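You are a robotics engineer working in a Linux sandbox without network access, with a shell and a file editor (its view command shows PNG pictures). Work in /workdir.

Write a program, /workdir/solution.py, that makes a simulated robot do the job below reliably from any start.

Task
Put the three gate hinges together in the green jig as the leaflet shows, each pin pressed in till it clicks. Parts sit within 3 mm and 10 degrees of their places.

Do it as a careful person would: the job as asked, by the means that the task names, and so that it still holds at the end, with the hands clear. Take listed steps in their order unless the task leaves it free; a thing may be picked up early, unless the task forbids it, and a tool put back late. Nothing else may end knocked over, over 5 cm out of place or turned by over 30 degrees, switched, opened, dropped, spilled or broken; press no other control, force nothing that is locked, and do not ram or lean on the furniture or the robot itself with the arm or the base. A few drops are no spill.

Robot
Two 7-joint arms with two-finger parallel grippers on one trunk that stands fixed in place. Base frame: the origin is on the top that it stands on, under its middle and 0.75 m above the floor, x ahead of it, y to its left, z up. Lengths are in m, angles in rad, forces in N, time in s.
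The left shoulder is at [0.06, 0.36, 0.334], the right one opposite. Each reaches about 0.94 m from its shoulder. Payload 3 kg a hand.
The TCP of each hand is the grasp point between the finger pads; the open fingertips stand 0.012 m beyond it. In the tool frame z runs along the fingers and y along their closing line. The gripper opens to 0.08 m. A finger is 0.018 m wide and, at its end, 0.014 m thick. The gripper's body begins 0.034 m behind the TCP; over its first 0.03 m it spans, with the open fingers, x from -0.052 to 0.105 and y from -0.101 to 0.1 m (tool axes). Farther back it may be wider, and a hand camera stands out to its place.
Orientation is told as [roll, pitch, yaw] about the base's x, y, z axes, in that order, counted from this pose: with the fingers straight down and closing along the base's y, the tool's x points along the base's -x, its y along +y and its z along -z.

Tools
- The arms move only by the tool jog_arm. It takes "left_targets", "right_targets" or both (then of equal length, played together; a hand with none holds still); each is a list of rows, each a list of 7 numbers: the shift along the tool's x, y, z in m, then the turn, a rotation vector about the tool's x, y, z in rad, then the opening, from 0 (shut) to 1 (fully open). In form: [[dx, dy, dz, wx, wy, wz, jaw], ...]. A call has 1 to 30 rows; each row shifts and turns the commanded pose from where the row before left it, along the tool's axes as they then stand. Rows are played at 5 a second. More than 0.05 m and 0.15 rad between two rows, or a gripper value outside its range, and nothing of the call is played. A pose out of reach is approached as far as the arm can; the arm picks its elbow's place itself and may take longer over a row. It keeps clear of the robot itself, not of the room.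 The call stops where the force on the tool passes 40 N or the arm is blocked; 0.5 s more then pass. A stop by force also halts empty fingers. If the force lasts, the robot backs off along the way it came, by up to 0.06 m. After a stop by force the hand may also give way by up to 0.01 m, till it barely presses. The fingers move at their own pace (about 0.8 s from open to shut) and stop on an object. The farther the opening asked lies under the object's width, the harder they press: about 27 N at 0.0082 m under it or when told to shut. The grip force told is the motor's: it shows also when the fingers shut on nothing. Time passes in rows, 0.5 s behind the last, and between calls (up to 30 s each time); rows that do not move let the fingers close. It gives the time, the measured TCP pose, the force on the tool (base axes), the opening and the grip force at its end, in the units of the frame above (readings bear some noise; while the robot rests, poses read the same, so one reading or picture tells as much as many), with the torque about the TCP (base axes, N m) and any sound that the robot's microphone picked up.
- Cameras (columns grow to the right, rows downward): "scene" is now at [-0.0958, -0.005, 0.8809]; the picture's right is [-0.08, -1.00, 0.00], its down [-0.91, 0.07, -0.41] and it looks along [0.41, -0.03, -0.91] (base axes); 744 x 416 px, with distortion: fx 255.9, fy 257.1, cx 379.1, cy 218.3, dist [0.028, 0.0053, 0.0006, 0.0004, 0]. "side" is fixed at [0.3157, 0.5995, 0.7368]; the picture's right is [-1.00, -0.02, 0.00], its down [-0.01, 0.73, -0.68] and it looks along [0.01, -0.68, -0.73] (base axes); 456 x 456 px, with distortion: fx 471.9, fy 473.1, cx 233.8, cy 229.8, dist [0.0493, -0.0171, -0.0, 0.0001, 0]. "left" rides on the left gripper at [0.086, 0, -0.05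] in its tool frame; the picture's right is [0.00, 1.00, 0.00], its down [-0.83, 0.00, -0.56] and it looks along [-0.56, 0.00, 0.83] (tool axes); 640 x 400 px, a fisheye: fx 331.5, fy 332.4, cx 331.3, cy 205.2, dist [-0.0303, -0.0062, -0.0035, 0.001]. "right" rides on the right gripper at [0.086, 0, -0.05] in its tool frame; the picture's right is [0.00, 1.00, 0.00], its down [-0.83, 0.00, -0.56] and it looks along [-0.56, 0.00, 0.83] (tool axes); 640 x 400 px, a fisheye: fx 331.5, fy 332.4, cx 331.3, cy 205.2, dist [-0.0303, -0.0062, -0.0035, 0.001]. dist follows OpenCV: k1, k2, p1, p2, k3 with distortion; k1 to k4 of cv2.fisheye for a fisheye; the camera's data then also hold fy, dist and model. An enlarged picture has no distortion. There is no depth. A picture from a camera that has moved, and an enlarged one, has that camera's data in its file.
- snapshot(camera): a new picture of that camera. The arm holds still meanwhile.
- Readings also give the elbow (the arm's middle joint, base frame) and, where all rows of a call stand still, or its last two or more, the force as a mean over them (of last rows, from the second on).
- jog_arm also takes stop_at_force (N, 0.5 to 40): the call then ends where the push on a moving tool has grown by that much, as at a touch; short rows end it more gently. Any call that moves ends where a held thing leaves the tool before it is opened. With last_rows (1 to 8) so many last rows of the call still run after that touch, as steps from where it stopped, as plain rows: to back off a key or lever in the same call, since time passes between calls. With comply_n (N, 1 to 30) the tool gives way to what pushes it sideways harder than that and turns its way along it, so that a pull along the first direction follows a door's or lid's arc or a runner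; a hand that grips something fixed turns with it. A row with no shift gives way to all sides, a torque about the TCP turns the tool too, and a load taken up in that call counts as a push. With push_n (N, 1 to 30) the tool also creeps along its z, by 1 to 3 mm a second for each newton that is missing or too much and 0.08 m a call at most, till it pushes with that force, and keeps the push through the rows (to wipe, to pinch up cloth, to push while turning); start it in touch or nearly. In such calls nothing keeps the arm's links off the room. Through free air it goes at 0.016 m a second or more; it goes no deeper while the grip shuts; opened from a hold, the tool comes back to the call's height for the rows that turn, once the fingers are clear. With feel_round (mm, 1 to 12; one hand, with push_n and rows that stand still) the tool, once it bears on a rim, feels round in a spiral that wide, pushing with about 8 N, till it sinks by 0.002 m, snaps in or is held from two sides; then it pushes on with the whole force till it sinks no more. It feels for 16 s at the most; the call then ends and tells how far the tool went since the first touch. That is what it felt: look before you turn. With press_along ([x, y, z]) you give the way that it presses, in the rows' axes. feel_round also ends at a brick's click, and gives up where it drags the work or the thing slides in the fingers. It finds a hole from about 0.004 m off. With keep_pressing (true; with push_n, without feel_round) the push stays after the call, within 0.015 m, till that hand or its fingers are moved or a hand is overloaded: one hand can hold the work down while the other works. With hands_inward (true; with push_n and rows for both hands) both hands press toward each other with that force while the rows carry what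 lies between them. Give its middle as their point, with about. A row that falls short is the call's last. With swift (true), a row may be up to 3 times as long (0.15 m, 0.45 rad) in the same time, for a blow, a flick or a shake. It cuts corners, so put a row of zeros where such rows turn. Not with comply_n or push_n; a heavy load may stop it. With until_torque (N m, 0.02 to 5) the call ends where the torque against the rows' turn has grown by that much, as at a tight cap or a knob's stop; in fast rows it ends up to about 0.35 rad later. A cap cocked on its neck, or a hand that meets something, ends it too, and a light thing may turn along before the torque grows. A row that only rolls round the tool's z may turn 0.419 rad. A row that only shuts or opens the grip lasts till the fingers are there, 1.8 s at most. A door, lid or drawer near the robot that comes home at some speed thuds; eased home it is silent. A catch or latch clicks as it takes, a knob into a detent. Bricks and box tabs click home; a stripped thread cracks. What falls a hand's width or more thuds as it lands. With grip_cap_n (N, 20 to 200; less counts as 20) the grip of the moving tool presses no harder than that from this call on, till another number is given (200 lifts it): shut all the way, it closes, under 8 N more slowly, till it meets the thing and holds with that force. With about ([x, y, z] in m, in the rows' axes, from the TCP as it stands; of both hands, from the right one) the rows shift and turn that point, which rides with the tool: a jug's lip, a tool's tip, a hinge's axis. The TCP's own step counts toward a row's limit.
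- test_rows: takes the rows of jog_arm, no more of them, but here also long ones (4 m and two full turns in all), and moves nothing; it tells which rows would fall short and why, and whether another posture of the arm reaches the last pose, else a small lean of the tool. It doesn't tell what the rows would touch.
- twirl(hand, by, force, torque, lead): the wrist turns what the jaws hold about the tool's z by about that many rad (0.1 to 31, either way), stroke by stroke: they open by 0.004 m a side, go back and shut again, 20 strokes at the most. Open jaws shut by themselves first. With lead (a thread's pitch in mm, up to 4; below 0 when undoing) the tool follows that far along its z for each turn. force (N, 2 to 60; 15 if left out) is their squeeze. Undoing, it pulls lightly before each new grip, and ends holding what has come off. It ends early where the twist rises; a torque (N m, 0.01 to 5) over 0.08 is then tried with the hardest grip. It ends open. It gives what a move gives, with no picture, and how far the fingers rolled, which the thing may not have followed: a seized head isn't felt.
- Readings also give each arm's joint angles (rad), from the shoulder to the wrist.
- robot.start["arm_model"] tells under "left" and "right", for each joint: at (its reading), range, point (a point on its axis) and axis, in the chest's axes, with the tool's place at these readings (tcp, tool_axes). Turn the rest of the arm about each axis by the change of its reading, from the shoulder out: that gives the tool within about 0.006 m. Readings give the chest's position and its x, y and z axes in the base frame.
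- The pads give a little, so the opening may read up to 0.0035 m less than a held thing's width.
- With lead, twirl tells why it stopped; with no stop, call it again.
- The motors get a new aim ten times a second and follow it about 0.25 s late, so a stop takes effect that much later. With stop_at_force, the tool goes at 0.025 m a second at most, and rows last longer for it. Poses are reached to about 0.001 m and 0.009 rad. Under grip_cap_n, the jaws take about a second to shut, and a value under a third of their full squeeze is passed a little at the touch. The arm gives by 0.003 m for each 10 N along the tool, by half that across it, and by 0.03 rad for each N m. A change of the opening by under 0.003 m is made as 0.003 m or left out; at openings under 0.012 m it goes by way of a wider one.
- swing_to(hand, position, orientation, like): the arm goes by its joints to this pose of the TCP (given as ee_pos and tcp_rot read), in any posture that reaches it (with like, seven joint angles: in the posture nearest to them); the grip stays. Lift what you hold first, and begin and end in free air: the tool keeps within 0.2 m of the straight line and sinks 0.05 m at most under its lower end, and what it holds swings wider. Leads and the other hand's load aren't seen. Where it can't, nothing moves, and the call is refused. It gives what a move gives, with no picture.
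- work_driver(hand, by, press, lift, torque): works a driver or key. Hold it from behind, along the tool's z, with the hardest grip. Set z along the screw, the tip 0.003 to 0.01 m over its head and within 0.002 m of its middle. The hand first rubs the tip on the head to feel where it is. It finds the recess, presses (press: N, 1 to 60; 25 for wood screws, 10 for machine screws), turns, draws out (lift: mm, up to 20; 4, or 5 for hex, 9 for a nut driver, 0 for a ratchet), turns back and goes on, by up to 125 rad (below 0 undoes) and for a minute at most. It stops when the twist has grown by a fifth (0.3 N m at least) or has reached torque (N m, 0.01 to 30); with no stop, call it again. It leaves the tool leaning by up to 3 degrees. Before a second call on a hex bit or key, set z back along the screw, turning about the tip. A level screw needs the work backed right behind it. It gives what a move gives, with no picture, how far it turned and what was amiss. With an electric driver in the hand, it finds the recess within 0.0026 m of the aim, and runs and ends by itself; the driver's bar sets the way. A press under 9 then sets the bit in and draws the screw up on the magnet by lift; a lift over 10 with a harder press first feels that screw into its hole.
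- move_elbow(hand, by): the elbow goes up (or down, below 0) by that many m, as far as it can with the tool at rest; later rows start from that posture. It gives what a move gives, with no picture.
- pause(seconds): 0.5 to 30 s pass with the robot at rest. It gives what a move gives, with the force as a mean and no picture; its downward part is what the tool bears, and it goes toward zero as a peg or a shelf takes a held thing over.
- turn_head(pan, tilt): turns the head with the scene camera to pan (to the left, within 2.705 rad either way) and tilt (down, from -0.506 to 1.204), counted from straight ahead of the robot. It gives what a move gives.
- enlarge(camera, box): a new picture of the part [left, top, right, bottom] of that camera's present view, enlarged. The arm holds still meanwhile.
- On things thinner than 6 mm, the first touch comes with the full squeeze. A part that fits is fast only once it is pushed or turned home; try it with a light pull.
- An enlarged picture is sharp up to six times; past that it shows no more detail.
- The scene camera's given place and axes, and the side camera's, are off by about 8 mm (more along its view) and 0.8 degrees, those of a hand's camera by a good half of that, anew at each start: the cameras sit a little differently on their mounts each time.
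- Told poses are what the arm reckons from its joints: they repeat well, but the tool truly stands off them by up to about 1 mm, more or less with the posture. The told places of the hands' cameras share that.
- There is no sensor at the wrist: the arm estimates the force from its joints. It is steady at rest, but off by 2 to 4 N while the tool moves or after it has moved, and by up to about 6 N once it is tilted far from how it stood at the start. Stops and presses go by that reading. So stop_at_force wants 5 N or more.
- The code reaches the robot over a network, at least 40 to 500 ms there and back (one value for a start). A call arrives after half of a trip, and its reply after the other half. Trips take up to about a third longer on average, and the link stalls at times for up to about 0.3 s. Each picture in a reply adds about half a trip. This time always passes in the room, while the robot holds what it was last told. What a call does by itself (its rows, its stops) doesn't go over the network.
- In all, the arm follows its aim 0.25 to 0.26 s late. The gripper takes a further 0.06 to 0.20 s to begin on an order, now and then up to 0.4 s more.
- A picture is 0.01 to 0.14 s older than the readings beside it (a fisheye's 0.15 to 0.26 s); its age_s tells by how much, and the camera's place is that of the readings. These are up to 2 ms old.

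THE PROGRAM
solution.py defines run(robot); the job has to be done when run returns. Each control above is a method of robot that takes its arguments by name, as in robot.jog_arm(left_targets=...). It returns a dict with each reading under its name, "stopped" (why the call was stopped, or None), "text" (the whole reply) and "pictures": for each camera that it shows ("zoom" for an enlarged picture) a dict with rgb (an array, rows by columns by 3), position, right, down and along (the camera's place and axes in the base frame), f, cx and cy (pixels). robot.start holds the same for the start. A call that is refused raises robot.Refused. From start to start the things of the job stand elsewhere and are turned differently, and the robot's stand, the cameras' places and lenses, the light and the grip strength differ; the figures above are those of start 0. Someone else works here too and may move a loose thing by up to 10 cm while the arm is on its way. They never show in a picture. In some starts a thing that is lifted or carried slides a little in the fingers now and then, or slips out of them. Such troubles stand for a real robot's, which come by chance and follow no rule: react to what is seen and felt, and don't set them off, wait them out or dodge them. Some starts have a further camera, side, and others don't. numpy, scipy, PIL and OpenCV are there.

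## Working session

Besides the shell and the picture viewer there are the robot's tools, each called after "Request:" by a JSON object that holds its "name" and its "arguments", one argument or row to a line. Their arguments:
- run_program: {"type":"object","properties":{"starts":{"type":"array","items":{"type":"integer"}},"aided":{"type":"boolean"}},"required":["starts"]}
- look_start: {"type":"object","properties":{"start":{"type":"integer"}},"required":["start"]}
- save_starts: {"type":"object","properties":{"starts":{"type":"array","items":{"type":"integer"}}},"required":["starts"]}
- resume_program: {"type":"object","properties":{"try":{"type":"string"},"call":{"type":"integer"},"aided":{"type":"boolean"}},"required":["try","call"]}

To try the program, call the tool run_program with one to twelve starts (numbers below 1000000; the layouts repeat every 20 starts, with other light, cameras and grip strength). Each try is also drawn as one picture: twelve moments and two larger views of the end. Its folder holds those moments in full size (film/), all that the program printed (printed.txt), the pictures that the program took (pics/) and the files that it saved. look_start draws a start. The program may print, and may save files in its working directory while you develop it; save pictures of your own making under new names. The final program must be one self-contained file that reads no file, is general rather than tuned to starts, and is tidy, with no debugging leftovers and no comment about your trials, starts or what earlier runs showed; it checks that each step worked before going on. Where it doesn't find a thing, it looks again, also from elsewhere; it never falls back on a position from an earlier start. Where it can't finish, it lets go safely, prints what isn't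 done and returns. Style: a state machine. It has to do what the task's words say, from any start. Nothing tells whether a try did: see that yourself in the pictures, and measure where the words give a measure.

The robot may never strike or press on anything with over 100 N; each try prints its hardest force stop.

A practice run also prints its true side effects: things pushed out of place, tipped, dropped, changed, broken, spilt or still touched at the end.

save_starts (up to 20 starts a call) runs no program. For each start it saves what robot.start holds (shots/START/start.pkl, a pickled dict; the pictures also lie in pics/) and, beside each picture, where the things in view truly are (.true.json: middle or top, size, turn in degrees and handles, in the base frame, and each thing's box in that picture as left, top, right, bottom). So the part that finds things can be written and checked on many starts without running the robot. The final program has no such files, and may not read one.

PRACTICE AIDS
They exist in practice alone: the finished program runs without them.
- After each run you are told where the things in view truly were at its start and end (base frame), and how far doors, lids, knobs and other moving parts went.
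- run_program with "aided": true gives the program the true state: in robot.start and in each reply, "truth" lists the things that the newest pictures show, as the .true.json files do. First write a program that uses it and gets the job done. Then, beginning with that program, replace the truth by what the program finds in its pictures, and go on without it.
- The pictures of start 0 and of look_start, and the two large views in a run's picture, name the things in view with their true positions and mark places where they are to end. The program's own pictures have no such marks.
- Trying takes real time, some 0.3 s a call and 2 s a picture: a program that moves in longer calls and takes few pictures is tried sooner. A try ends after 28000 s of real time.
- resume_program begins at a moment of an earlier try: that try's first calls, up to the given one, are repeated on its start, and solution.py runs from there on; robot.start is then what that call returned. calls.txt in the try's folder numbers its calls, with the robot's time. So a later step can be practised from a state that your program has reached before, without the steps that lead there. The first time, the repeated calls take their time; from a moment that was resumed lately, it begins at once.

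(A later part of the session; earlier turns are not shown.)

Request:
{"name": "run_program", "arguments": {
  "starts": [6],
  "aided": true
}}

```text
start 6: the program crashed; ended at 38 s after 29 calls; force stops 0; side effects: none; picture: runs/006_start6/film.png
truly, at the start (base frame, m): hinge jig middle [0.205, -0.073, 0.014], turned -20.0 degrees; small lower leaf middle [0.14, 0.11, 0.032], turned -95.0 degrees; small nylon washer middle [0.18, -0.437, 0.023], turned -94.0 degrees; small upper leaf middle [0.284, 0.239, 0.039], turned -95.0 degrees; medium lower leaf middle [0.155, 0.249, 0.036], turned -95.0 degrees; medium nylon washer middle [0.187, -0.318, 0.023], turned -94.0 degrees; medium upper leaf middle [0.275, 0.169, 0.043], turned -95.0 degrees; large lower leaf middle [0.153, 0.179, 0.039], turned -95.0 degrees; large nylon washer middle [0.184, -0.377, 0.023], turned -94.0 degrees; large upper leaf middle [0.266, 0.1, 0.048], turned -95.0 degrees; small hinge pin middle [0.264, -0.382, 0.037], turned -4.0 degrees; medium hinge pin middle [0.26, -0.442, 0.037], turned -4.0 degrees; large hinge pin middle [0.267, -0.322, 0.037], turned -4.0 degrees; hinge leaflet middle [0.473, -0.101, 0.133], turned -91.0 degrees; hinge leaf board middle [0.21, 0.175, 0.006], turned -95.0 degrees
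truly, at the end (base frame, m): hinge jig middle [0.205, -0.073, 0.014], turned -20.0 degrees; small lower leaf middle [0.14, 0.11, 0.032], turned -95.0 degrees; small nylon washer middle [0.18, -0.437, 0.023], turned -94.0 degrees; small upper leaf middle [0.284, 0.239, 0.039], turned -95.0 degrees; medium lower leaf middle [0.155, 0.249, 0.036], turned -95.0 degrees; medium nylon washer middle [0.187, -0.318, 0.023], turned -94.0 degrees; medium upper leaf middle [0.275, 0.169, 0.043], turned -95.0 degrees; large lower leaf middle [0.153, 0.179, 0.039], turned -95.0 degrees; large nylon washer middle [0.184, -0.377, 0.023], turned -94.0 degrees; large upper leaf middle [0.266, 0.1, 0.048], turned -95.0 degrees; small hinge pin middle [0.264, -0.382, 0.037], turned -4.0 degrees; medium hinge pin middle [0.26, -0.442, 0.037], turned -4.0 degrees; large hinge pin middle [0.267, -0.322, 0.037], turned -4.0 degrees; hinge leaflet middle [0.473, -0.101, 0.133], turned -91.0 degrees; hinge leaf board middle [0.21, 0.175, 0.006], turned -95.0 degrees; hinge pin board middle [0.224, -0.38, 0.014], turned -94.0 degrees
98, 0.4371] r[0.011, 0.091, -0.192] F[0.8, -2.0, -2.0] w0.0801 dq 0.01 
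  [4] 4s swing_to l  p[0.4755, 0.3604, 0.5418] r[-0.002, -0.042, 0.002] F[2.0, -2.0, -2.3] w0.0801 dq 0.01 
route 1 0.0s
  [5] 7s swing_to r  p[0.4761, -0.3591, 0.5419] r[0.002, -0.042, -0.002] F[-0.7, 0.4, -0.4] w0.0801 dq 0.00 
plan cost 0.24 slack 0.022 [ 1.93 -0.32 -1.05  2.91 -0.64  0.48 -2.88] park [ 0.01 -0.45 -0.01  2.   -0.    1.55  0.  ]
route 1 0.0s
  [6] 12s swing_to r  p[0.2253, -0.073, 0.1301] r[0.002, 0.002, -1.918] F[-0.7, -0.3, -0.6] w0.0801 dq 0.04 
plan cost 0.16 slack 0.022 [ 1.82 -0.4  -0.92  2.91 -0.61  0.57  1.82] park [ 0.01 -0.45 -0.01  2.   -0.    1.55  0.  ]
route 1 0.0s
  [11] 20s swing_to r  p[0.2253, -0.0729, 0.1497] r[0.002, 0.0, -0.346] F[0.4, 0.4, -2.1] w0.0801 dq 0.09 
plan cost 0.11 slack 0.022 [ 1.95 -0.33 -1.07  2.91 -0.65  0.49  0.28] park [ 0.01 -0.45 -0.01  2.   -0.    1.55  0.  ]
route 1 0.0s
  [14] 23s swing_to r  p[0.2249, -0.073, 0.1295] r[-0.003, -0.004, 1.224] F[-0.7, 0.6, -1.0] w0.0801 dq 0.05 
plan cost 0.10 slack 0.021 [ 1.81 -0.39 -0.91  2.91 -0.6   0.56 -1.33] park [ 0.01 -0.45 -0.01  2.   -0.    1.55  0.  ]
route 1 0.0s
  [19] 27s swing_to r  p[0.2249, -0.0732, 0.1498] r[0.0, -0.004, 2.793] F[0.1, 1.2, -2.1] w0.0801 dq 0.05 
plan cost 0.23 slack 0.022 [ 0.01 -0.24  1.21  2.91  0.62  0.38  1.75] park [ 0.01 -0.45 -0.01  2.   -0.    1.55  0.  ]
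route 1 0.0s
  [22] 32s swing_to r  p[0.2251, -0.073, 0.1098] r[0.003, 0.002, -1.136] F[-0.3, 0.1, -0.9] w0.0801 dq 0.05 
plan cost 0.13 slack 0.022 [-0.01 -0.24  1.23  2.91  0.64  0.39 -1.4 ] park [ 0.01 -0.45 -0.01  2.   -0.    1.55  0.  ]
route 1 0.0s
  [27] 38s swing_to r  p[0.2252, -0.0727, 0.1099] r[0.003, 0.002, 2.004] F[0.1, 0.7, -0.6] w0.0801 dq 0.06 
plan cost 4.98 slack -0.026 [ 1.44  0.51  0.01  1.97 -0.01  0.66 -1.59] park [ 0.3  -0.45 -0.3   2.    0.    1.55  0.  ]
real time 43 s
Traceback (most recent call last):
  File "solution.py", line 486, in run
    try: _run(spy)
         ~~~~^^^^^
  File "solution.py", line 441, in run
    g=goto(rig,h,[down((f[0,3],f[1,3],.049),yaw_of(f)+np.pi)],boxes if 0 else b2,.06,REST_POSTURES)
  File "solution.py", line 413, in goto
    if s<-0.005: raise Trouble('tight')
                 ^^^^^^^^^^^^^^^^^^^^^^
<run_path>.Trouble: tight
```

```bash
cd /workdir; cat $(ls -d runs/* | tail -1)/printed.txt | cut -c1-330
```

```text
  [1] 1s jog_arm l  p[0.5179, 0.2159, 0.3698] r[0.0, 0.0, -0.005] F[-1.1, -0.5, -1.2] w0.0801 
  [2] 2s jog_arm r  p[0.4881, -0.1991, 0.3702] r[0.0, 0.0, 0.0] F[-0.7, 0.3, -1.2] w0.0801 
route 2 0.1s
  [3] 3s swing_to l  p[0.4921, 0.2498, 0.4371] r[0.011, 0.091, -0.192] F[0.8, -2.0, -2.0] w0.0801 dq 0.01 
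  [4] 4s swing_to l  p[0.4755, 0.3604, 0.5418] r[-0.002, -0.042, 0.002] F[2.0, -2.0, -2.3] w0.0801 dq 0.01 
route 1 0.0s
  [5] 7s swing_to r  p[0.4761, -0.3591, 0.5419] r[0.002, -0.042, -0.002] F[-0.7, 0.4, -0.4] w0.0801 dq 0.00 
plan cost 0.24 slack 0.022 [ 1.93 -0.32 -1.05  2.91 -0.64  0.48 -2.88] park [ 0.01 -0.45 -0.01  2.   -0.    1.55  0.  ]
route 1 0.0s
  [6] 12s swing_to r  p[0.2253, -0.073, 0.1301] r[0.002, 0.002, -1.918] F[-0.7, -0.3, -0.6] w0.0801 dq 0.04 
plan cost 0.16 slack 0.022 [ 1.82 -0.4  -0.92  2.91 -0.61  0.57  1.82] park [ 0.01 -0.45 -0.01  2.   -0.    1.55  0.  ]
route 1 0.0s
  [11] 20s swing_to r  p[0.2253, -0.0729, 0.1497] r[0.002, 0.0, -0.346] F[0.4, 0.4, -2.1] w0.0801 dq 0.09 
plan cost 0.11 slack 0.022 [ 1.95 -0.33 -1.07  2.91 -0.65  0.49  0.28] park [ 0.01 -0.45 -0.01  2.   -0.    1.55  0.  ]
route 1 0.0s
  [14] 23s swing_to r  p[0.2249, -0.073, 0.1295] r[-0.003, -0.004, 1.224] F[-0.7, 0.6, -1.0] w0.0801 dq 0.05 
plan cost 0.10 slack 0.021 [ 1.81 -0.39 -0.91  2.91 -0.6   0.56 -1.33] park [ 0.01 -0.45 -0.01  2.   -0.    1.55  0.  ]
route 1 0.0s
  [19] 27s swing_to r  p[0.2249, -0.0732, 0.1498] r[0.0, -0.004, 2.793] F[0.1, 1.2, -2.1] w0.0801 dq 0.05 
plan cost 0.23 slack 0.022 [ 0.01 -0.24  1.21  2.91  0.62  0.38  1.75] park [ 0.01 -0.45 -0.01  2.   -0.    1.55  0.  ]
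route 1 0.0s
  [22] 32s swing_to r  p[0.2251, -0.073, 0.1098] r[0.003, 0.002, -1.136] F[-0.3, 0.1, -0.9] w0.0801 dq 0.05 
plan cost 0.13 slack 0.022 [-0.01 -0.24  1.23  2.91  0.64  0.39 -1.4 ] park [ 0.01 -0.45 -0.01  2.   -0.    1.55  0.  ]
route 1 0.0s
  [27] 38s swing_to r  p[0.2252, -0.0727, 0.1099] r[0.003, 0.002, 2.004] F[0.1, 0.7, -0.6] w0.0801 dq 0.06 
plan cost 4.98 slack -0.026 [ 1.44  0.51  0.01  1.97 -0.01  0.66 -1.59] park [ 0.3  -0.45 -0.3   2.    0.    1.55  0.  ]
real time 43 s
Traceback (most recent call last):
  File "solution.py", line 486, in run
    try: _run(spy)
         ~~~~^^^^^
  File "solution.py", line 441, in run
    g=goto(rig,h,[down((f[0,3],f[1,3],.049),yaw_of(f)+np.pi)],boxes if 0 else b2,.06,REST_POSTURES)
  File "solution.py", line 413, in goto
    if s<-0.005: raise Trouble('tight')
                 ^^^^^^^^^^^^^^^^^^^^^^
<run_path>.Trouble: tight
```

```bash
cd /workdir && ls -la . src runs shots | head -80 && cat build.sh && cat src/a_head.py src/b_geom.py src/c_kin.py
```

```text
.:
total 160
drwxr-xr-x  7 agent agent  4096 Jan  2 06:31 .
drwxr-xr-x 22 root  root   4096 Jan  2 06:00 ..
-rwxr-xr-x  1 agent agent    48 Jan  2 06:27 build.sh
-rw-r--r--  1 agent agent   626 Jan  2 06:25 cam0.py
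-rw-r--r--  1 agent agent 12644 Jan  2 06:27 core.py
-rw-r--r--  1 agent agent   890 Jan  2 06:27 devlib.py
-rw-r--r--  1 agent agent  2534 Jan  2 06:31 exp1.py
-rw-r--r--  1 agent agent  2263 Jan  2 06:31 exp1run.py
-rw-r--r--  1 agent agent  1747 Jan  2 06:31 harness.py
-rw-r--r--  1 agent agent 34275 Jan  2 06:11 insp.txt
-rw-r--r--  1 agent agent   737 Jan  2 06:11 inspect0.py
-rw-r--r--  1 agent agent  5142 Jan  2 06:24 kin.py
-rw-r--r--  1 agent agent   700 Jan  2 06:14 mont.py
drwxr-xr-x  2 agent agent  4096 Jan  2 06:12 pics
-rw-r--r--  1 agent agent  1972 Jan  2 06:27 reach.py
drwxr-xr-x  7 agent agent  4096 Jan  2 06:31 runs
drwxr-xr-x 22 agent agent  4096 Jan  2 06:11 shots
-rw-r--r--  1 agent agent 23106 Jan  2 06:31 solution.py
drwxr-xr-x  2 agent agent  4096 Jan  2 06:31 src
drwxr-xr-x  3 agent agent  4096 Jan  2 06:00 start0
-rw-r--r--  1 agent agent   275 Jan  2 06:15 truth.py
-rw-r--r--  1 agent agent  1923 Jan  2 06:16 xlib.py
-rw-r--r--  1 agent agent  1293 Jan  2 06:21 xlib2.py

runs:
total 28
drwxr-xr-x 7 agent agent 4096 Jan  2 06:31 .
drwxr-xr-x 7 agent agent 4096 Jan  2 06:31 ..
drwxr-xr-x 4 agent agent 4096 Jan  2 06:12 002_start0
drwxr-xr-x 4 agent agent 4096 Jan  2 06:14 003_start0
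drwxr-xr-x 4 agent agent 4096 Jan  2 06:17 004_start0
drwxr-xr-x 4 agent agent 4096 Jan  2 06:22 005_start0
drwxr-xr-x 4 agent agent 4096 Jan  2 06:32 006_start6

shots:
total 88
drwxr-xr-x 22 agent agent 4096 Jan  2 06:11 .
drwxr-xr-x  7 agent agent 4096 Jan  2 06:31 ..
drwxr-xr-x  3 agent agent 4096 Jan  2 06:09 0
drwxr-xr-x  3 agent agent 4096 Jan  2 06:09 1
drwxr-xr-x  3 agent agent 4096 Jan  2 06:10 10
drwxr-xr-x  3 agent agent 4096 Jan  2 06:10 11
drwxr-xr-x  3 agent agent 4096 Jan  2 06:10 12
drwxr-xr-x  3 agent agent 4096 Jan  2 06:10 13
drwxr-xr-x  3 agent agent 4096 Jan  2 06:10 14
drwxr-xr-x  3 agent agent 4096 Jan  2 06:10 15
drwxr-xr-x  3 agent agent 4096 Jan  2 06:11 16
drwxr-xr-x  3 agent agent 4096 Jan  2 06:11 17
drwxr-xr-x  3 agent agent 4096 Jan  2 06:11 18
drwxr-xr-x  3 agent agent 4096 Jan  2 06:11 19
drwxr-xr-x  3 agent agent 4096 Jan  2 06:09 2
drwxr-xr-x  3 agent agent 4096 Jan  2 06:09 3
drwxr-xr-x  3 agent agent 4096 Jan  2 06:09 4
drwxr-xr-x  3 agent agent 4096 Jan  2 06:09 5
drwxr-xr-x  3 agent agent 4096 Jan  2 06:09 6
drwxr-xr-x  3 agent agent 4096 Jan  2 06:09 7
drwxr-xr-x  3 agent agent 4096 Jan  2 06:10 8
drwxr-xr-x  3 agent agent 4096 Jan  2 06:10 9

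src:
total 36
drwxr-xr-x 2 agent agent 4096 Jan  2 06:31 .
drwxr-xr-x 7 agent agent 4096 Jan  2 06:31 ..
-rw-r--r-- 1 agent agent  244 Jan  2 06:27 a_head.py
-rw-r--r-- 1 agent agent 1390 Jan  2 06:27 b_geom.py
-rw-r--r-- 1 agent agent 5602 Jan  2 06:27 c_kin.py
-rw-r--r-- 1 agent agent 5223 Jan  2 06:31 d_space.py
-rw-r--r-- 1 agent agent 3213 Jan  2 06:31 e_rig.py
#!/bin/bash
cd /workdir; cat "$@" > solution.py
"""Assemble three lift-off gate hinges in their jig."""

import cv2
import numpy as np
from scipy.spatial.transform import Rotation

HANDS = ("left", "right")
OTHER = {"left": "right", "right": "left"}
UP = np.array([0.0, 0.0, 1.0])
MM = 0.001


# ---------------------------------------------------------------- poses

POINTING_DOWN = np.diag([-1.0, 1.0, -1.0])


def unit(v):
    return v / (np.linalg.norm(v, axis=-1, keepdims=True) + 1e-12)


def wrap(angle):
    return (angle + np.pi) % (2 * np.pi) - np.pi


def turn(rotvec):
    return Rotation.from_rotvec(rotvec).as_matrix()


def about_z(angle):
    return turn(np.multiply.outer(angle, UP))


def transposed(m):
    return np.swapaxes(m, -1, -2)


def pose(place=(0, 0, 0), axes=np.eye(3)):
    result = np.eye(4)
    result[:3, :3], result[:3, 3] = axes, place
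    return result


def standing(x, y, z, yaw=0.0):
    return pose((x, y, z), about_z(yaw))


def shifted(frame, by):
    return pose(by) @ frame


def inverse(frame):
    return np.linalg.inv(frame)


def apply(frame, points):
    return np.asarray(points) @ frame[:3, :3].T + frame[:3, 3]


def yaw_of(frame):
    return np.arctan2(frame[1, 0], frame[0, 0])


def lean_of(frame):
    return np.arccos(np.clip(frame[2, 2], -1, 1))


def difference(a, b):
    """Shift and turn that lead from pose a to pose b, in the outer axes."""
    return np.r_[b[:3, 3] - a[:3, 3], Rotation.from_matrix(b[:3, :3] @ a[:3, :3].T).as_rotvec()]


def nudged(frame, step):
    """The pose shifted and turned about its own origin, in the outer axes."""
    return pose(frame[:3, 3] + step[:3], turn(step[3:]) @ frame[:3, :3])


# ---------------------------------------------------------------- arm model

LINK_A = (0, 0, 0, 0.0825, -0.0825, 0, 0.088)
LINK_D = (0.333, 0, 0.316, 0, 0.384, 0, 0)
LINK_TWIST = turn(np.outer((0, -1, 1, 1, -1, 1, 1), (np.pi / 2, 0, 0)))
TOOL_LENGTH = 0.207
ARM_FOOT = {"left": np.array([0.06, 0.36, 0.001]), "right": np.array([0.06, -0.36, 0.001])}
JOINT_SIGN = {"left": np.array([-1, 1, -1, -1, -1, -1, -1]), "right": np.array([1, 1, 1, -1, 1, -1, 1])}
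JOINT_ZERO = {"left": np.array([0, 0, 0, 0, 0, np.pi, -np.pi / 4]),
              "right": np.array([0, 0, 0, 0, 0, np.pi, np.pi / 4])}
JOINT_LOW = np.array([-2.862, -1.727, -2.862, 0.105, -2.862, -0.575, -3.647])
JOINT_HIGH = np.array([2.862, 1.727, 2.862, 3.036, 2.862, 3.124, 2.076])

# Balls (x, y, z, radius) that cover the foot, the seven links and the gripper's body.
LINK_BALLS = (
    [(0, 0, .11, .062), (0, 0, .05, .072), (-.08, 0, .05, .075), (.02, .04, 0, .055), (.02, -.04, 0, .055)],
    [(0, -.075, 0, .055), (0, -.03, 0, .058), (0, -.04, -.06, .055), (0, -.015, -.11, .057), (0, 0, -.16, .057)],
    [(0, 0, .03, .058), (0, 0, .075, .055), (0, -.06, .04, .055), (0, -.11, .015, .057), (0, -.16, 0, .057)],
    [(0, 0, -.1, .057), (.02, .01, -.055, .055), (.0825, .06, 0, .053), (.0825, .025, 0, .055)],
    [(0, 0, .025, .055), (0, 0, .06, .053), (-.0825, .1, 0, .056), (-.06, .055, .015, .054)],
    [(0, 0, -.22, .056), (0, .035, -.18, .045), (0, .07, -.13, .036), (0, .085, -.09, .034),
     (0, .09, -.05, .036), (0, .08, 0, .048), (0, .04, 0, .048)],
    [(0, 0, .005, .049), (.045, 0, .005, .047), (.088, .04, 0, .043), (.088, -.01, 0, .045)],
    [(0, 0, .075, .044), (.04, .04, .083, .026), (.058, .058, .083, .022)],
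    [(0, y, -.088, .031) for y in (-.074, -.037, 0, .037, .074)]
    + [(0, y, -.058, .024) for y in (-.08, -.053, -.027, 0, .027, .053, .08)]
    + [(.086, 0, -.055, .022), (.055, 0, -.08, .016)],
)
BALL_LINK = np.array([link for link, balls in enumerate(LINK_BALLS) for _ in balls])
BALLS = np.array([ball for balls in LINK_BALLS for ball in balls])


def link_frames(hand, joints):
    """Frames of the foot, the links and the tool, for each row of joint angles."""
    angles = np.atleast_2d(joints) * JOINT_SIGN[hand] + JOINT_ZERO[hand]
    frames = np.tile(pose(ARM_FOOT[hand]), (len(angles), 9, 1, 1))
    step = np.tile(np.eye(4), (len(angles), 1, 1))
    for i, twist in enumerate(LINK_TWIST):
        step[:, :3, :3] = twist @ about_z(angles[:, i])
        step[:, :3, 3] = twist @ (LINK_A[i], 0, LINK_D[i])
        frames[:, i + 1] = frames[:, i] @ step
    frames[:, 8] = frames[:, 7] @ standing(0, 0, TOOL_LENGTH, np.pi - JOINT_ZERO[hand][6])
    return frames


def postures(hand, tool, count=72):
    """Joint angles that put the tool at a pose, sampled along the last joint."""
    sign, zero = JOINT_SIGN[hand], JOINT_ZERO[hand]
    t7 = np.linspace(JOINT_LOW[6], JOINT_HIGH[6], count) * sign[6] + zero[6]
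    axes6 = tool[:3, :3] @ about_z(zero[6] - np.pi) @ transposed(LINK_TWIST[6] @ about_z(t7))
    wrist = tool[:3, 3] - TOOL_LENGTH * tool[:3, 2] - LINK_A[6] * axes6[:, :, 0]
    back = np.einsum("nji,nj->ni", axes6, ARM_FOOT[hand] + LINK_D[0] * UP - wrist)
    upper, fore = np.hypot(LINK_D[2], LINK_A[3]), np.hypot(LINK_D[4], LINK_A[3])
    cosine = (upper ** 2 + fore ** 2 - (back ** 2).sum(1)) / (2 * upper * fore)
    t4 = (np.arccos(np.clip(cosine, -1, 1)) - np.pi
          - np.arctan2(LINK_A[3], LINK_D[2]) - np.arctan2(LINK_A[3], LINK_D[4]))
    elbow = LINK_TWIST[3] @ about_z(t4)
    shoulder = np.einsum("nji,j->ni", elbow, (-LINK_A[3], 0, -LINK_D[2])) - (LINK_A[4], LINK_D[4], 0)
    sine = back[:, 2] / shoulder[:, 0]
    reached = (np.abs(cosine) < 1) & (np.abs(sine) < 1)
    middle, found = (JOINT_LOW + JOINT_HIGH) / 2, []
    first = np.arcsin(np.clip(sine, -1, 1))
    for t5 in (first, np.pi - first):
        t6 = np.arctan2(shoulder[:, 1], shoulder[:, 0] * np.cos(t5)) - np.arctan2(back[:, 1], back[:, 0])
        axes3 = axes6 @ transposed(elbow @ LINK_TWIST[4] @ about_z(t5) @ LINK_TWIST[5] @ about_z(t6))
        for side in (1, -1):
            t1 = np.arctan2(side * axes3[:, 1, 2], side * axes3[:, 0, 2])
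            t2 = side * np.arccos(np.clip(axes3[:, 2, 2], -1, 1))
            t3 = np.arctan2(side * axes3[:, 2, 1], -side * axes3[:, 2, 0])
            joints = wrap((np.stack([t1, t2, t3, t4, t5, t6, t7], 1) - zero) * sign - middle) + middle
            found.append(joints[reached & (joint_room(joints) > 0)])
    return np.concatenate(found)


def joint_room(joints):
    return np.minimum(joints - JOINT_LOW, JOINT_HIGH - joints).min(-1)


def glide(hand, joints, goals):
    """Postures along straight tool moves (one goal for each row of joints), by least joint motion."""
    joints = np.atleast_2d(joints)
    goals = np.broadcast_to(goals, (len(joints), 4, 4))

    def gap(tools):
        twist = Rotation.from_matrix(goals[:, :3, :3] @ transposed(tools[:, :3, :3])).as_rotvec()
        return np.c_[goals[:, :3, 3] - tools[:, :3, 3], twist]

    steps = 2 + int((np.abs(gap(link_frames(hand, joints)[:, 8])) / ((0.01,) * 3 + (0.1,) * 3)).max())
    track = [joints]
    for left in [*range(steps, 0, -1), 1]:
        frames = link_frames(hand, track[-1])
        axes = frames[:, 1:8, :3, 2] * JOINT_SIGN[hand][:, None]
        rates = np.concatenate([np.cross(axes, frames[:, 8:, :3, 3] - frames[:, 1:8, :3, 3]), axes], 2)
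        weights = np.linalg.solve(transposed(rates) @ rates + 1e-6 * np.eye(6), gap(frames[:, 8])[..., None] / left)
        track.append(track[-1] + (rates @ weights)[..., 0])
    return np.stack(track, 1)
```

```bash
cd /workdir && cat src/d_space.py src/e_rig.py devlib.py exp1.py exp1run.py harness.py
```

```text
# ---------------------------------------------------------------- free space

SELF_PAIRS = np.nonzero((BALL_LINK[:, None] <= 2) & (BALL_LINK[None] >= 5)
                        | (BALL_LINK[:, None] == 5) & (BALLS[:, None, 2] < -0.1) & (BALL_LINK[None] == 8))
MOVING = BALL_LINK >= 3
GAP_SELF, GAP_ARMS, GAP_THINGS, GAP_JOINT = 0.022, 0.022, 0.006, 0.04


def block(frame, low, high):
    """An obstacle: a box between two corners in the given frame."""
    low, high = np.array(low, float), np.array(high, float)
    return frame @ pose((low + high) / 2), (high - low) / 2


FIXTURES = [
    block(pose(), (-0.11, -0.024, 0), (0.074, 0.024, 0.097)),
    block(pose(), (-0.05, -0.05, 0), (0.05, 0.05, 0.05)),
    block(pose((0, 0, 0.09), turn((0, -0.14, 0))), (-0.025, -0.025, 0), (0.025, 0.025, 0.9)),
    block(pose((-0.1, 0, 0.9)), (-0.08, -0.1, -0.08), (0.08, 0.1, 0.1)),
]


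def finger_balls(opening):
    return np.array([(0, side * (opening / 2 + out), z, radius) for side in (-1, 1)
                     for out, z, radius in ((.007, .003, .009), (.009, -.01, .011), (.016, -.025, .013))])


def ball_places(frames, links, balls):
    frames = frames[:, links]
    return np.einsum("nkij,kj->nki", frames[..., :3, :3], balls[:, :3]) + frames[..., :3, 3]


def box_gaps(places, radii, boxes):
    """Least distance between balls and boxes, for each row of places."""
    least = np.full(len(places), np.inf)
    for frame, half in boxes:
        outside = np.abs((places - frame[:3, 3]) @ frame[:3, :3]) - half
        gaps = np.linalg.norm(np.maximum(outside, 0), axis=2) + np.minimum(outside.max(2), 0) - radii
        least = np.minimum(least, gaps.min(1))
    return least


class Space:
    """Where one arm may go while the other stands still.

    extra are the balls that ride on the tool: its fingers and its load."""

    def __init__(self, hand, other_joints, boxes, extra):
        self.hand, self.boxes, self.extra = hand, FIXTURES + boxes, extra
        frames = link_frames(OTHER[hand], other_joints)
        self.other = np.r_[ball_places(frames, BALL_LINK, BALLS)[0], frames[0, 8:, :3, 3]]
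        self.other_radii = np.r_[BALLS[:, 3], 0.06]

    def slack(self, joints, with_extra=True):
        """How much more room than needed each posture leaves (below 0: too little)."""
        joints = np.atleast_2d(joints)
        frames = link_frames(self.hand, joints)
        places, radii = ball_places(frames, BALL_LINK, BALLS), BALLS[:, 3]
        a, b = SELF_PAIRS
        own = (np.linalg.norm(places[:, a] - places[:, b], axis=2) - radii[a] - radii[b]).min(1)
        places, radii = places[:, MOVING], radii[MOVING]
        if with_extra:
            places = np.concatenate([places, ball_places(frames, [8] * len(self.extra), self.extra)], 1)
            radii = np.r_[radii, self.extra[:, 3]]
        squares = (places ** 2).sum(2)[..., None] + (self.other ** 2).sum(1) - 2 * places @ self.other.T
        arms = ((np.sqrt(np.abs(squares)) - self.other_radii).min(2) - radii).min(1)
        things = np.minimum(box_gaps(places, radii, self.boxes), (places[..., 2] - radii).min(1))
        return np.min([own - GAP_SELF, arms - GAP_ARMS, things - GAP_THINGS,
                       0.25 * (joint_room(joints) - GAP_JOINT)], axis=0)

    def route(self, start, goal, tries=900):
        """Postures between which the joints may move straight; None where there is no way."""
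        ends = np.array([start, goal])
        end_slack = self.slack(ends)
        end_tools = link_frames(self.hand, ends)[:, 8, :3, 3]

        def clear(way):
            away = np.linalg.norm(link_frames(self.hand, way)[:, None, 8, :3, 3] - end_tools, axis=2)
            wanted = np.minimum((end_slack - 0.002 + 0.1 * away).min(1), 0.012)
            return (self.slack(way) >= wanted).all()

        def straight(a, b):
            way = np.linspace(a, b, 3 + int(np.abs(b - a) @ (12, 12, 12, 12, 6, 6, 4)))
            return clear(way[1::4]) and clear(way)

        def length(way):
            return (np.linalg.norm(np.diff(way, axis=0) * (1, 1, 1, 1, .6, .6, .3), axis=1) + 0.1).sum()

        if straight(start, goal):
            return [goal]
        random, trees, ways = np.random.default_rng(0), ([[start]], [[goal]]), []
        for attempt in range(tries):
            via = start + (goal - start) * random.uniform() + random.normal(size=7) * random.uniform(0.05, 0.25 + attempt / tries)
            if not clear(via[None]):
                continue
            links = []
            for tree in trees:
                nearest = tree[:1] + sorted(tree[1:], key=lambda way: length([way[-1], via]))[:3]
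                link = next((way + [via] for way in nearest if straight(way[-1], via)), None)
                if link:
                    tree.append(link)
                    links.append(link)
            if len(links) == 2:
                ways.append(links[0] + links[1][-2::-1])
            if len(ways) >= 8:
                break
        if not ways:
            return None
        way, i = min(ways, key=length), 1
        while i < len(way) - 1:
            if straight(way[i - 1], way[i + 1]):
                del way[i]
            else:
                i += 1
        return way[1:]


# ---------------------------------------------------------------- robot

FULL_OPENING = 0.08
REST_POSTURES = np.array([(a, -0.45, heading - a, 2.0, 0, 1.55, 0)
                          for a, heading in ((0, 0), (.3, 0), (-.3, 0), (.6, 0), (-.6, 0), (1., 0), (-1., 0))])


class Trouble(Exception):
    """A step did not go as intended."""


class Rig:
    """The two arms, moved in the base frame."""

    def __init__(self, robot):
        self.robot, self.reading = robot, robot.start
        self.aim = {hand: FULL_OPENING for hand in HANDS}

    def call(self, tool, **arguments):
        try:
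            reply = getattr(self.robot, tool)(**arguments)
        except self.robot.Refused as refusal:
            raise Trouble(f"{tool} was refused: {refusal}") from None
        if "left_ee_pos" in reply:
            self.reading = reply
        return reply

    def tool(self, hand):
        axes = Rotation.from_euler("xyz", self.reading[hand + "_tcp_rot"]).as_matrix()
        return pose(self.reading[hand + "_ee_pos"], axes @ POINTING_DOWN)

    def joints(self, hand):
        return np.array(self.reading[hand + "_joint angles"])

    def opening(self, hand):
        return self.reading[hand + "_gripper_width"]

    def force(self, hand):
        return np.array(self.reading.get(hand + "_mean force", self.reading[hand + "_force"]))

    def play(self, hand, rows, **options):
        jaw = float(np.clip(self.aim[hand] / FULL_OPENING, 0, 1))
        rows = [[*map(float, row), jaw] for row in rows]
        return self.call("jog_arm", **{hand + "_targets": rows}, **options)

    def jog(self, hand, goal, stride=0.02, **options):
        """Move the tool straight to a pose."""
        tool = self.tool(hand)
        gap = difference(tool, goal)
        count = min(30, 1 + int(max(np.linalg.norm(gap[:3]) / stride, np.linalg.norm(gap[3:]) / 0.1)))
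        axes = turn(np.outer(np.arange(count) / count, gap[3:])) @ tool[:3, :3]
        return self.play(hand, np.c_[gap[:3] @ axes, gap[3:] @ axes] / count, **options)

    def set_opening(self, hand, opening, **options):
        self.aim[hand] = opening
        return self.play(hand, np.zeros((1, 6)), **options)

    def swing(self, hand, joints):
        """Move the joints straight to a posture, in pieces that keep the tool near its straight line."""
        way = np.linspace(self.joints(hand), joints, 25)
        tools = link_frames(hand, way)[:, 8]
        done = 0
        while done < len(way) - 1:
            end = len(way) - 1
            while True:
                places = tools[done:end + 1, :3, 3]
                stray = np.linalg.norm(places - np.linspace(places[0], places[-1], len(places)), axis=1).max()
                if stray < 0.15 and places[:, 2].min() > places[[0, -1], 2].min() - 0.035:
                    break
                end -= 1
            angles = Rotation.from_matrix(tools[end, :3, :3] @ POINTING_DOWN).as_euler("xyz")
            reply = self.call("swing_to", hand=hand, position=tools[end, :3, 3].tolist(),
                              orientation=angles.tolist(), like=way[end].tolist())
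            if reply["stopped"]:
                raise Trouble(reply["stopped"])
            done = end
SIZES_=('small','medium','large')
def truth_boxes(t,skip=()):
    out=[]
    for n,x in t.items():
        if n in skip: continue
        f=standing(*x['centre'],np.radians(x['yaw'])); h=np.array(x['size'])/2
        if n=='hinge leaflet':
            g=f@pose((0,-h[1],-h[2]),turn((-np.radians(30),0,0)))
            out.append(block(g,(-.21,0,0),(.21,.05,.308)))
        elif n=='hinge pin board':
            out.append(block(f,-h,(h[0],h[1],-h[2]+.011))); out.append(block(f,(-.09,.018,-h[2]),(.09,.062,h[2])))
        else: out.append(block(f,-h,h))
    return out
def axis_of(t,n):
    x=t[n]; f=standing(*x['centre'][:2],x['foot_top_z'][0],np.radians(x['yaw']))
    if 'leaf' in n:
        s=-1 if 'lower' in n else 1
        f=f@standing(0,s*(x['size'][1]-x['size'][0])/2,0,-s*np.pi/2)
    return f
def down(p,yaw,lean=(0,0,0)): return pose(p,turn(lean)@about_z(yaw)@POINTING_DOWN)
KEEP_RGB=True; VERBOSE=True
def walls(): return [block(pose(),(-1,-1,0),(1,-.59,2)),block(pose(),(.63,-1,0),(1,1,2))]
def plan(rig,hand,tools,boxes,lift=0.0,parks=None,extra=None):
    Q=[];G=[]
    for g in tools:
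        q=postures(hand,g,90); q=q[(joint_room(q)>.04)&(np.abs(q[:,0])<2.2)]; Q.append(q); G+=[g]*len(q)
    Q=np.concatenate(Q); G=np.array(G); best=(9e9,)
    for pk in ([rig.joints(OTHER[hand])]+list(parks if parks is not None else [])):
        sp=Space(hand,pk,boxes,finger_balls(.04)); 
        base=0.02*np.abs(Q-rig.joints(hand)).sum(1)+0.1*np.abs(Q[:,4])
        s=sp.slack(Q,False); k=np.argsort(base+100*np.maximum(0,.02-s))[:40]
        up=G[k].copy(); up[:,2,3]+=lift
        tr=glide(hand,Q[k],up); s2=sp.slack(tr.reshape(-1,7),False).reshape(len(k),-1).min(1)
        c=base[k]+100*np.maximum(0,.02-s2)+2*np.abs(np.diff(tr,axis=1)).max((1,2))+(0 if best[0]==9e9 else 0.2); j=c.argmin()
        if c[j]<best[0]: best=(c[j],tr[j,-1],G[k[j]],pk,s2[j])
    print('plan cost %.2f slack %.3f'%(best[0],best[4]),best[1].round(2),'park',best[3].round(2))
    return best[1:]
def travel(rig,hand,q,boxes,extra=None):
    sp=Space(hand,rig.joints(OTHER[hand]),boxes,finger_balls(rig.opening(hand)) if extra is None else extra)
    t=_time.time(); way=sp.route(rig.joints(hand),q); print('route',None if way is None else len(way),'%.1fs'%(_time.time()-t))
    if way is None: raise Trouble('no way')
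    for w in way: rig.swing(hand,w)
def goto(rig,hand,tools,boxes,lift=0.0,parks=None):
    q,g,pk,s=plan(rig,hand,tools,boxes,lift,parks)
    if s<-0.005: raise Trouble('tight')
    if np.abs(pk-rig.joints(OTHER[hand])).max()>.01: travel(rig,OTHER[hand],pk,boxes)
    travel(rig,hand,q,boxes); return g
def fish(c):
    r=np.hypot(c[...,0],c[...,1])+1e-12; th=np.arctan2(r,c[...,2]); k=[-0.0303, -0.0062, -0.0035, 0.001]; d=th*(1+k[0]*th**2+k[1]*th**4+k[2]*th**6+k[3]*th**8)/r
    return np.stack([c[...,0]*d*331.5+331.3,c[...,1]*d*332.4+205.2],-1)
MOUNT=pose((.086,0,-.05),np.array([[0,1,0],[-.827,0,-.5623],[-.5623,0,.827]]).T)
def zoom(rig,hand,centre,radius):
    c=apply(inverse(rig.tool(hand)@MOUNT),centre); u=fish(c); r=max(54,331*radius/np.linalg.norm(c))
    box=[int(max(0,u[0]-r)),int(max(0,u[1]-r)),int(min(640,u[0]+r)),int(min(400,u[1]+r))]
    if box[2]-box[0]>20 and box[3]-box[1]>20: rig.call('enlarge',camera=hand,box=box)
def begin(robot):
    rig=Rig(robot); t={x['name']:x for x in robot.start['truth']}
    for h in HANDS:
        g=rig.tool(h); g[2,3]=.37; rig.jog(h,g,.04)
    return rig,t
def run(robot):
    rig,t=begin(robot); boxes=truth_boxes(t)+walls()
    for h in HANDS: travel(rig,h,REST_POSTURES[0],boxes)
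    J=axis_of(t,'hinge jig'); jy=yaw_of(J)
    h='right'
    for k,(dy,z) in enumerate([(-90,.13),(0,.15),(90,.13),(180,.15),(-45,.11),(135,.11)]):
        try: goto(rig,h,[down((J[0,3]+.02,J[1,3],z),jy+np.radians(dy))],boxes)
        except Trouble as e: print(e); continue
        rig.call('snapshot',camera=h)
        for sx in ((-.085,0,.085) if k in (0,2,4) else (0,)): zoom(rig,h,apply(J,(sx,0,.02)),.045)
    # medium lower leaf: look, pick, put back
    n='medium lower leaf'; f=axis_of(t,n); b2=truth_boxes(t,[n])+walls()
    g=goto(rig,h,[down((f[0,3],f[1,3],.049),yaw_of(f)+np.pi)],boxes if 0 else b2,.06,REST_POSTURES)
    rig.set_opening(h,.045); rig.call('snapshot',camera=h); zoom(rig,h,apply(f,(.02,0,.035)),.055); zoom(rig,h,apply(f,(0,0,.049)),.02)
    rig.jog(h,g,.01,stop_at_force=8); zoom(rig,h,apply(f,(.02,0,.03)),.055)
    rig.set_opening(h,0); rig.call('snapshot',camera=h); zoom(rig,h,apply(f,(.02,0,.03)),.055)
    rig.jog(h,shifted(g,(0,0,.04)),.01); rig.call('pause',seconds=1); rig.call('snapshot',camera=h); zoom(rig,h,apply(f,(.02,0,.07)),.055); zoom(rig,h,apply(f,(0,0,.06)),.03)
    rig.jog(h,shifted(g,(0,0,-.002)),.01,stop_at_force=6); rig.set_opening(h,.045); rig.jog(h,shifted(g,(0,0,.06)),.02)
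    # small washer with a lean
    for n,z,lean in [('medium hinge pin',.052,0),('large nylon washer',.025,10)]:
        f=axis_of(t,n); b2=truth_boxes(t,[n])+walls()
        tools=[down((f[0,3],f[1,3],z),yaw,np.radians(lean)*np.array([np.cos(d),np.sin(d),0])) for yaw in np.arange(12)*np.pi/6 for d in (np.arange(8)*np.pi/4 if lean else [0])]
        g=goto(rig,h,tools,b2,.05); c=apply(f,(0,0,t[n]['size'][2]*.7))
        rig.set_opening(h,.04); rig.call('snapshot',camera=h); zoom(rig,h,c,.03)
        rig.jog(h,g,.01,stop_at_force=8); zoom(rig,h,c,.03)
        rig.set_opening(h,0); zoom(rig,h,c,.03)
        rig.jog(h,shifted(g,(0,0,.04)),.01); rig.call('pause',seconds=1); rig.call('snapshot',camera=h); zoom(rig,h,c+(0,0,.035),.035)
        rig.jog(h,shifted(g,(0,0,-.002)),.01,stop_at_force=6); rig.set_opening(h,.04); rig.jog(h,shifted(g,(0,0,.05)),.02)
    travel(rig,h,REST_POSTURES[0],boxes)


import pickle as _pickle, time as _time
np.set_printoptions(precision=4, suppress=True, linewidth=200)
class _Spy:
    def __init__(s, robot):
        s._r = robot; s.start = robot.start; s.Refused = robot.Refused; s.log = [('start', {}, robot.start)]; s.n = 0
    def __getattr__(s, name):
        f = getattr(s._r, name)
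        def g(**k):
            t = _time.time(); s.n += 1
            try: r = f(**k)
            except s.Refused as e:
                print('  [%d] %s REFUSED %s' % (s.n, name, e)); raise
            rr = dict(r); rr['pictures'] = {c: {a: b for a, b in p.items() if a != 'rgb' or KEEP_RGB} for c, p in r.get('pictures', {}).items()}
            s.log.append((name, k, rr))
            if 'left_ee_pos' in r:
                h = k.get('hand') or ('left' if 'left_targets' in k else 'right')
                opts = {a: b for a, b in k.items() if 'targets' not in a and a not in ('hand', 'position', 'orientation', 'like')}
                extra = [l for l in r['text'].split('\n') if not l.startswith(('left_', 'right_', 'chest', 'head', 'time_s', 'stops so far')) and 'joints allow' not in l]
                dq = ' dq %.2f' % np.abs(np.array(k['like']) - r[h + '_joint angles']).max() if 'like' in k else ''
                if VERBOSE or extra or r['stopped']:
                    print('  [%d] %.0fs %s %s %s p%s r%s F%s w%s%s %s' % (s.n, r['time_s'], name, h[0], opts or '', r[h + '_ee_pos'], r[h + '_tcp_rot'], r[h + '_force'], r[h + '_gripper_width'], dq, ' | '.join(extra)))
            return r
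        return g
_run = run
def run(robot):
    spy = _Spy(robot); t = _time.time()
    try: _run(spy)
    finally:
        _pickle.dump(spy.log, open('log.pkl', 'wb')); print('real time %.0f s' % (_time.time() - t))
```

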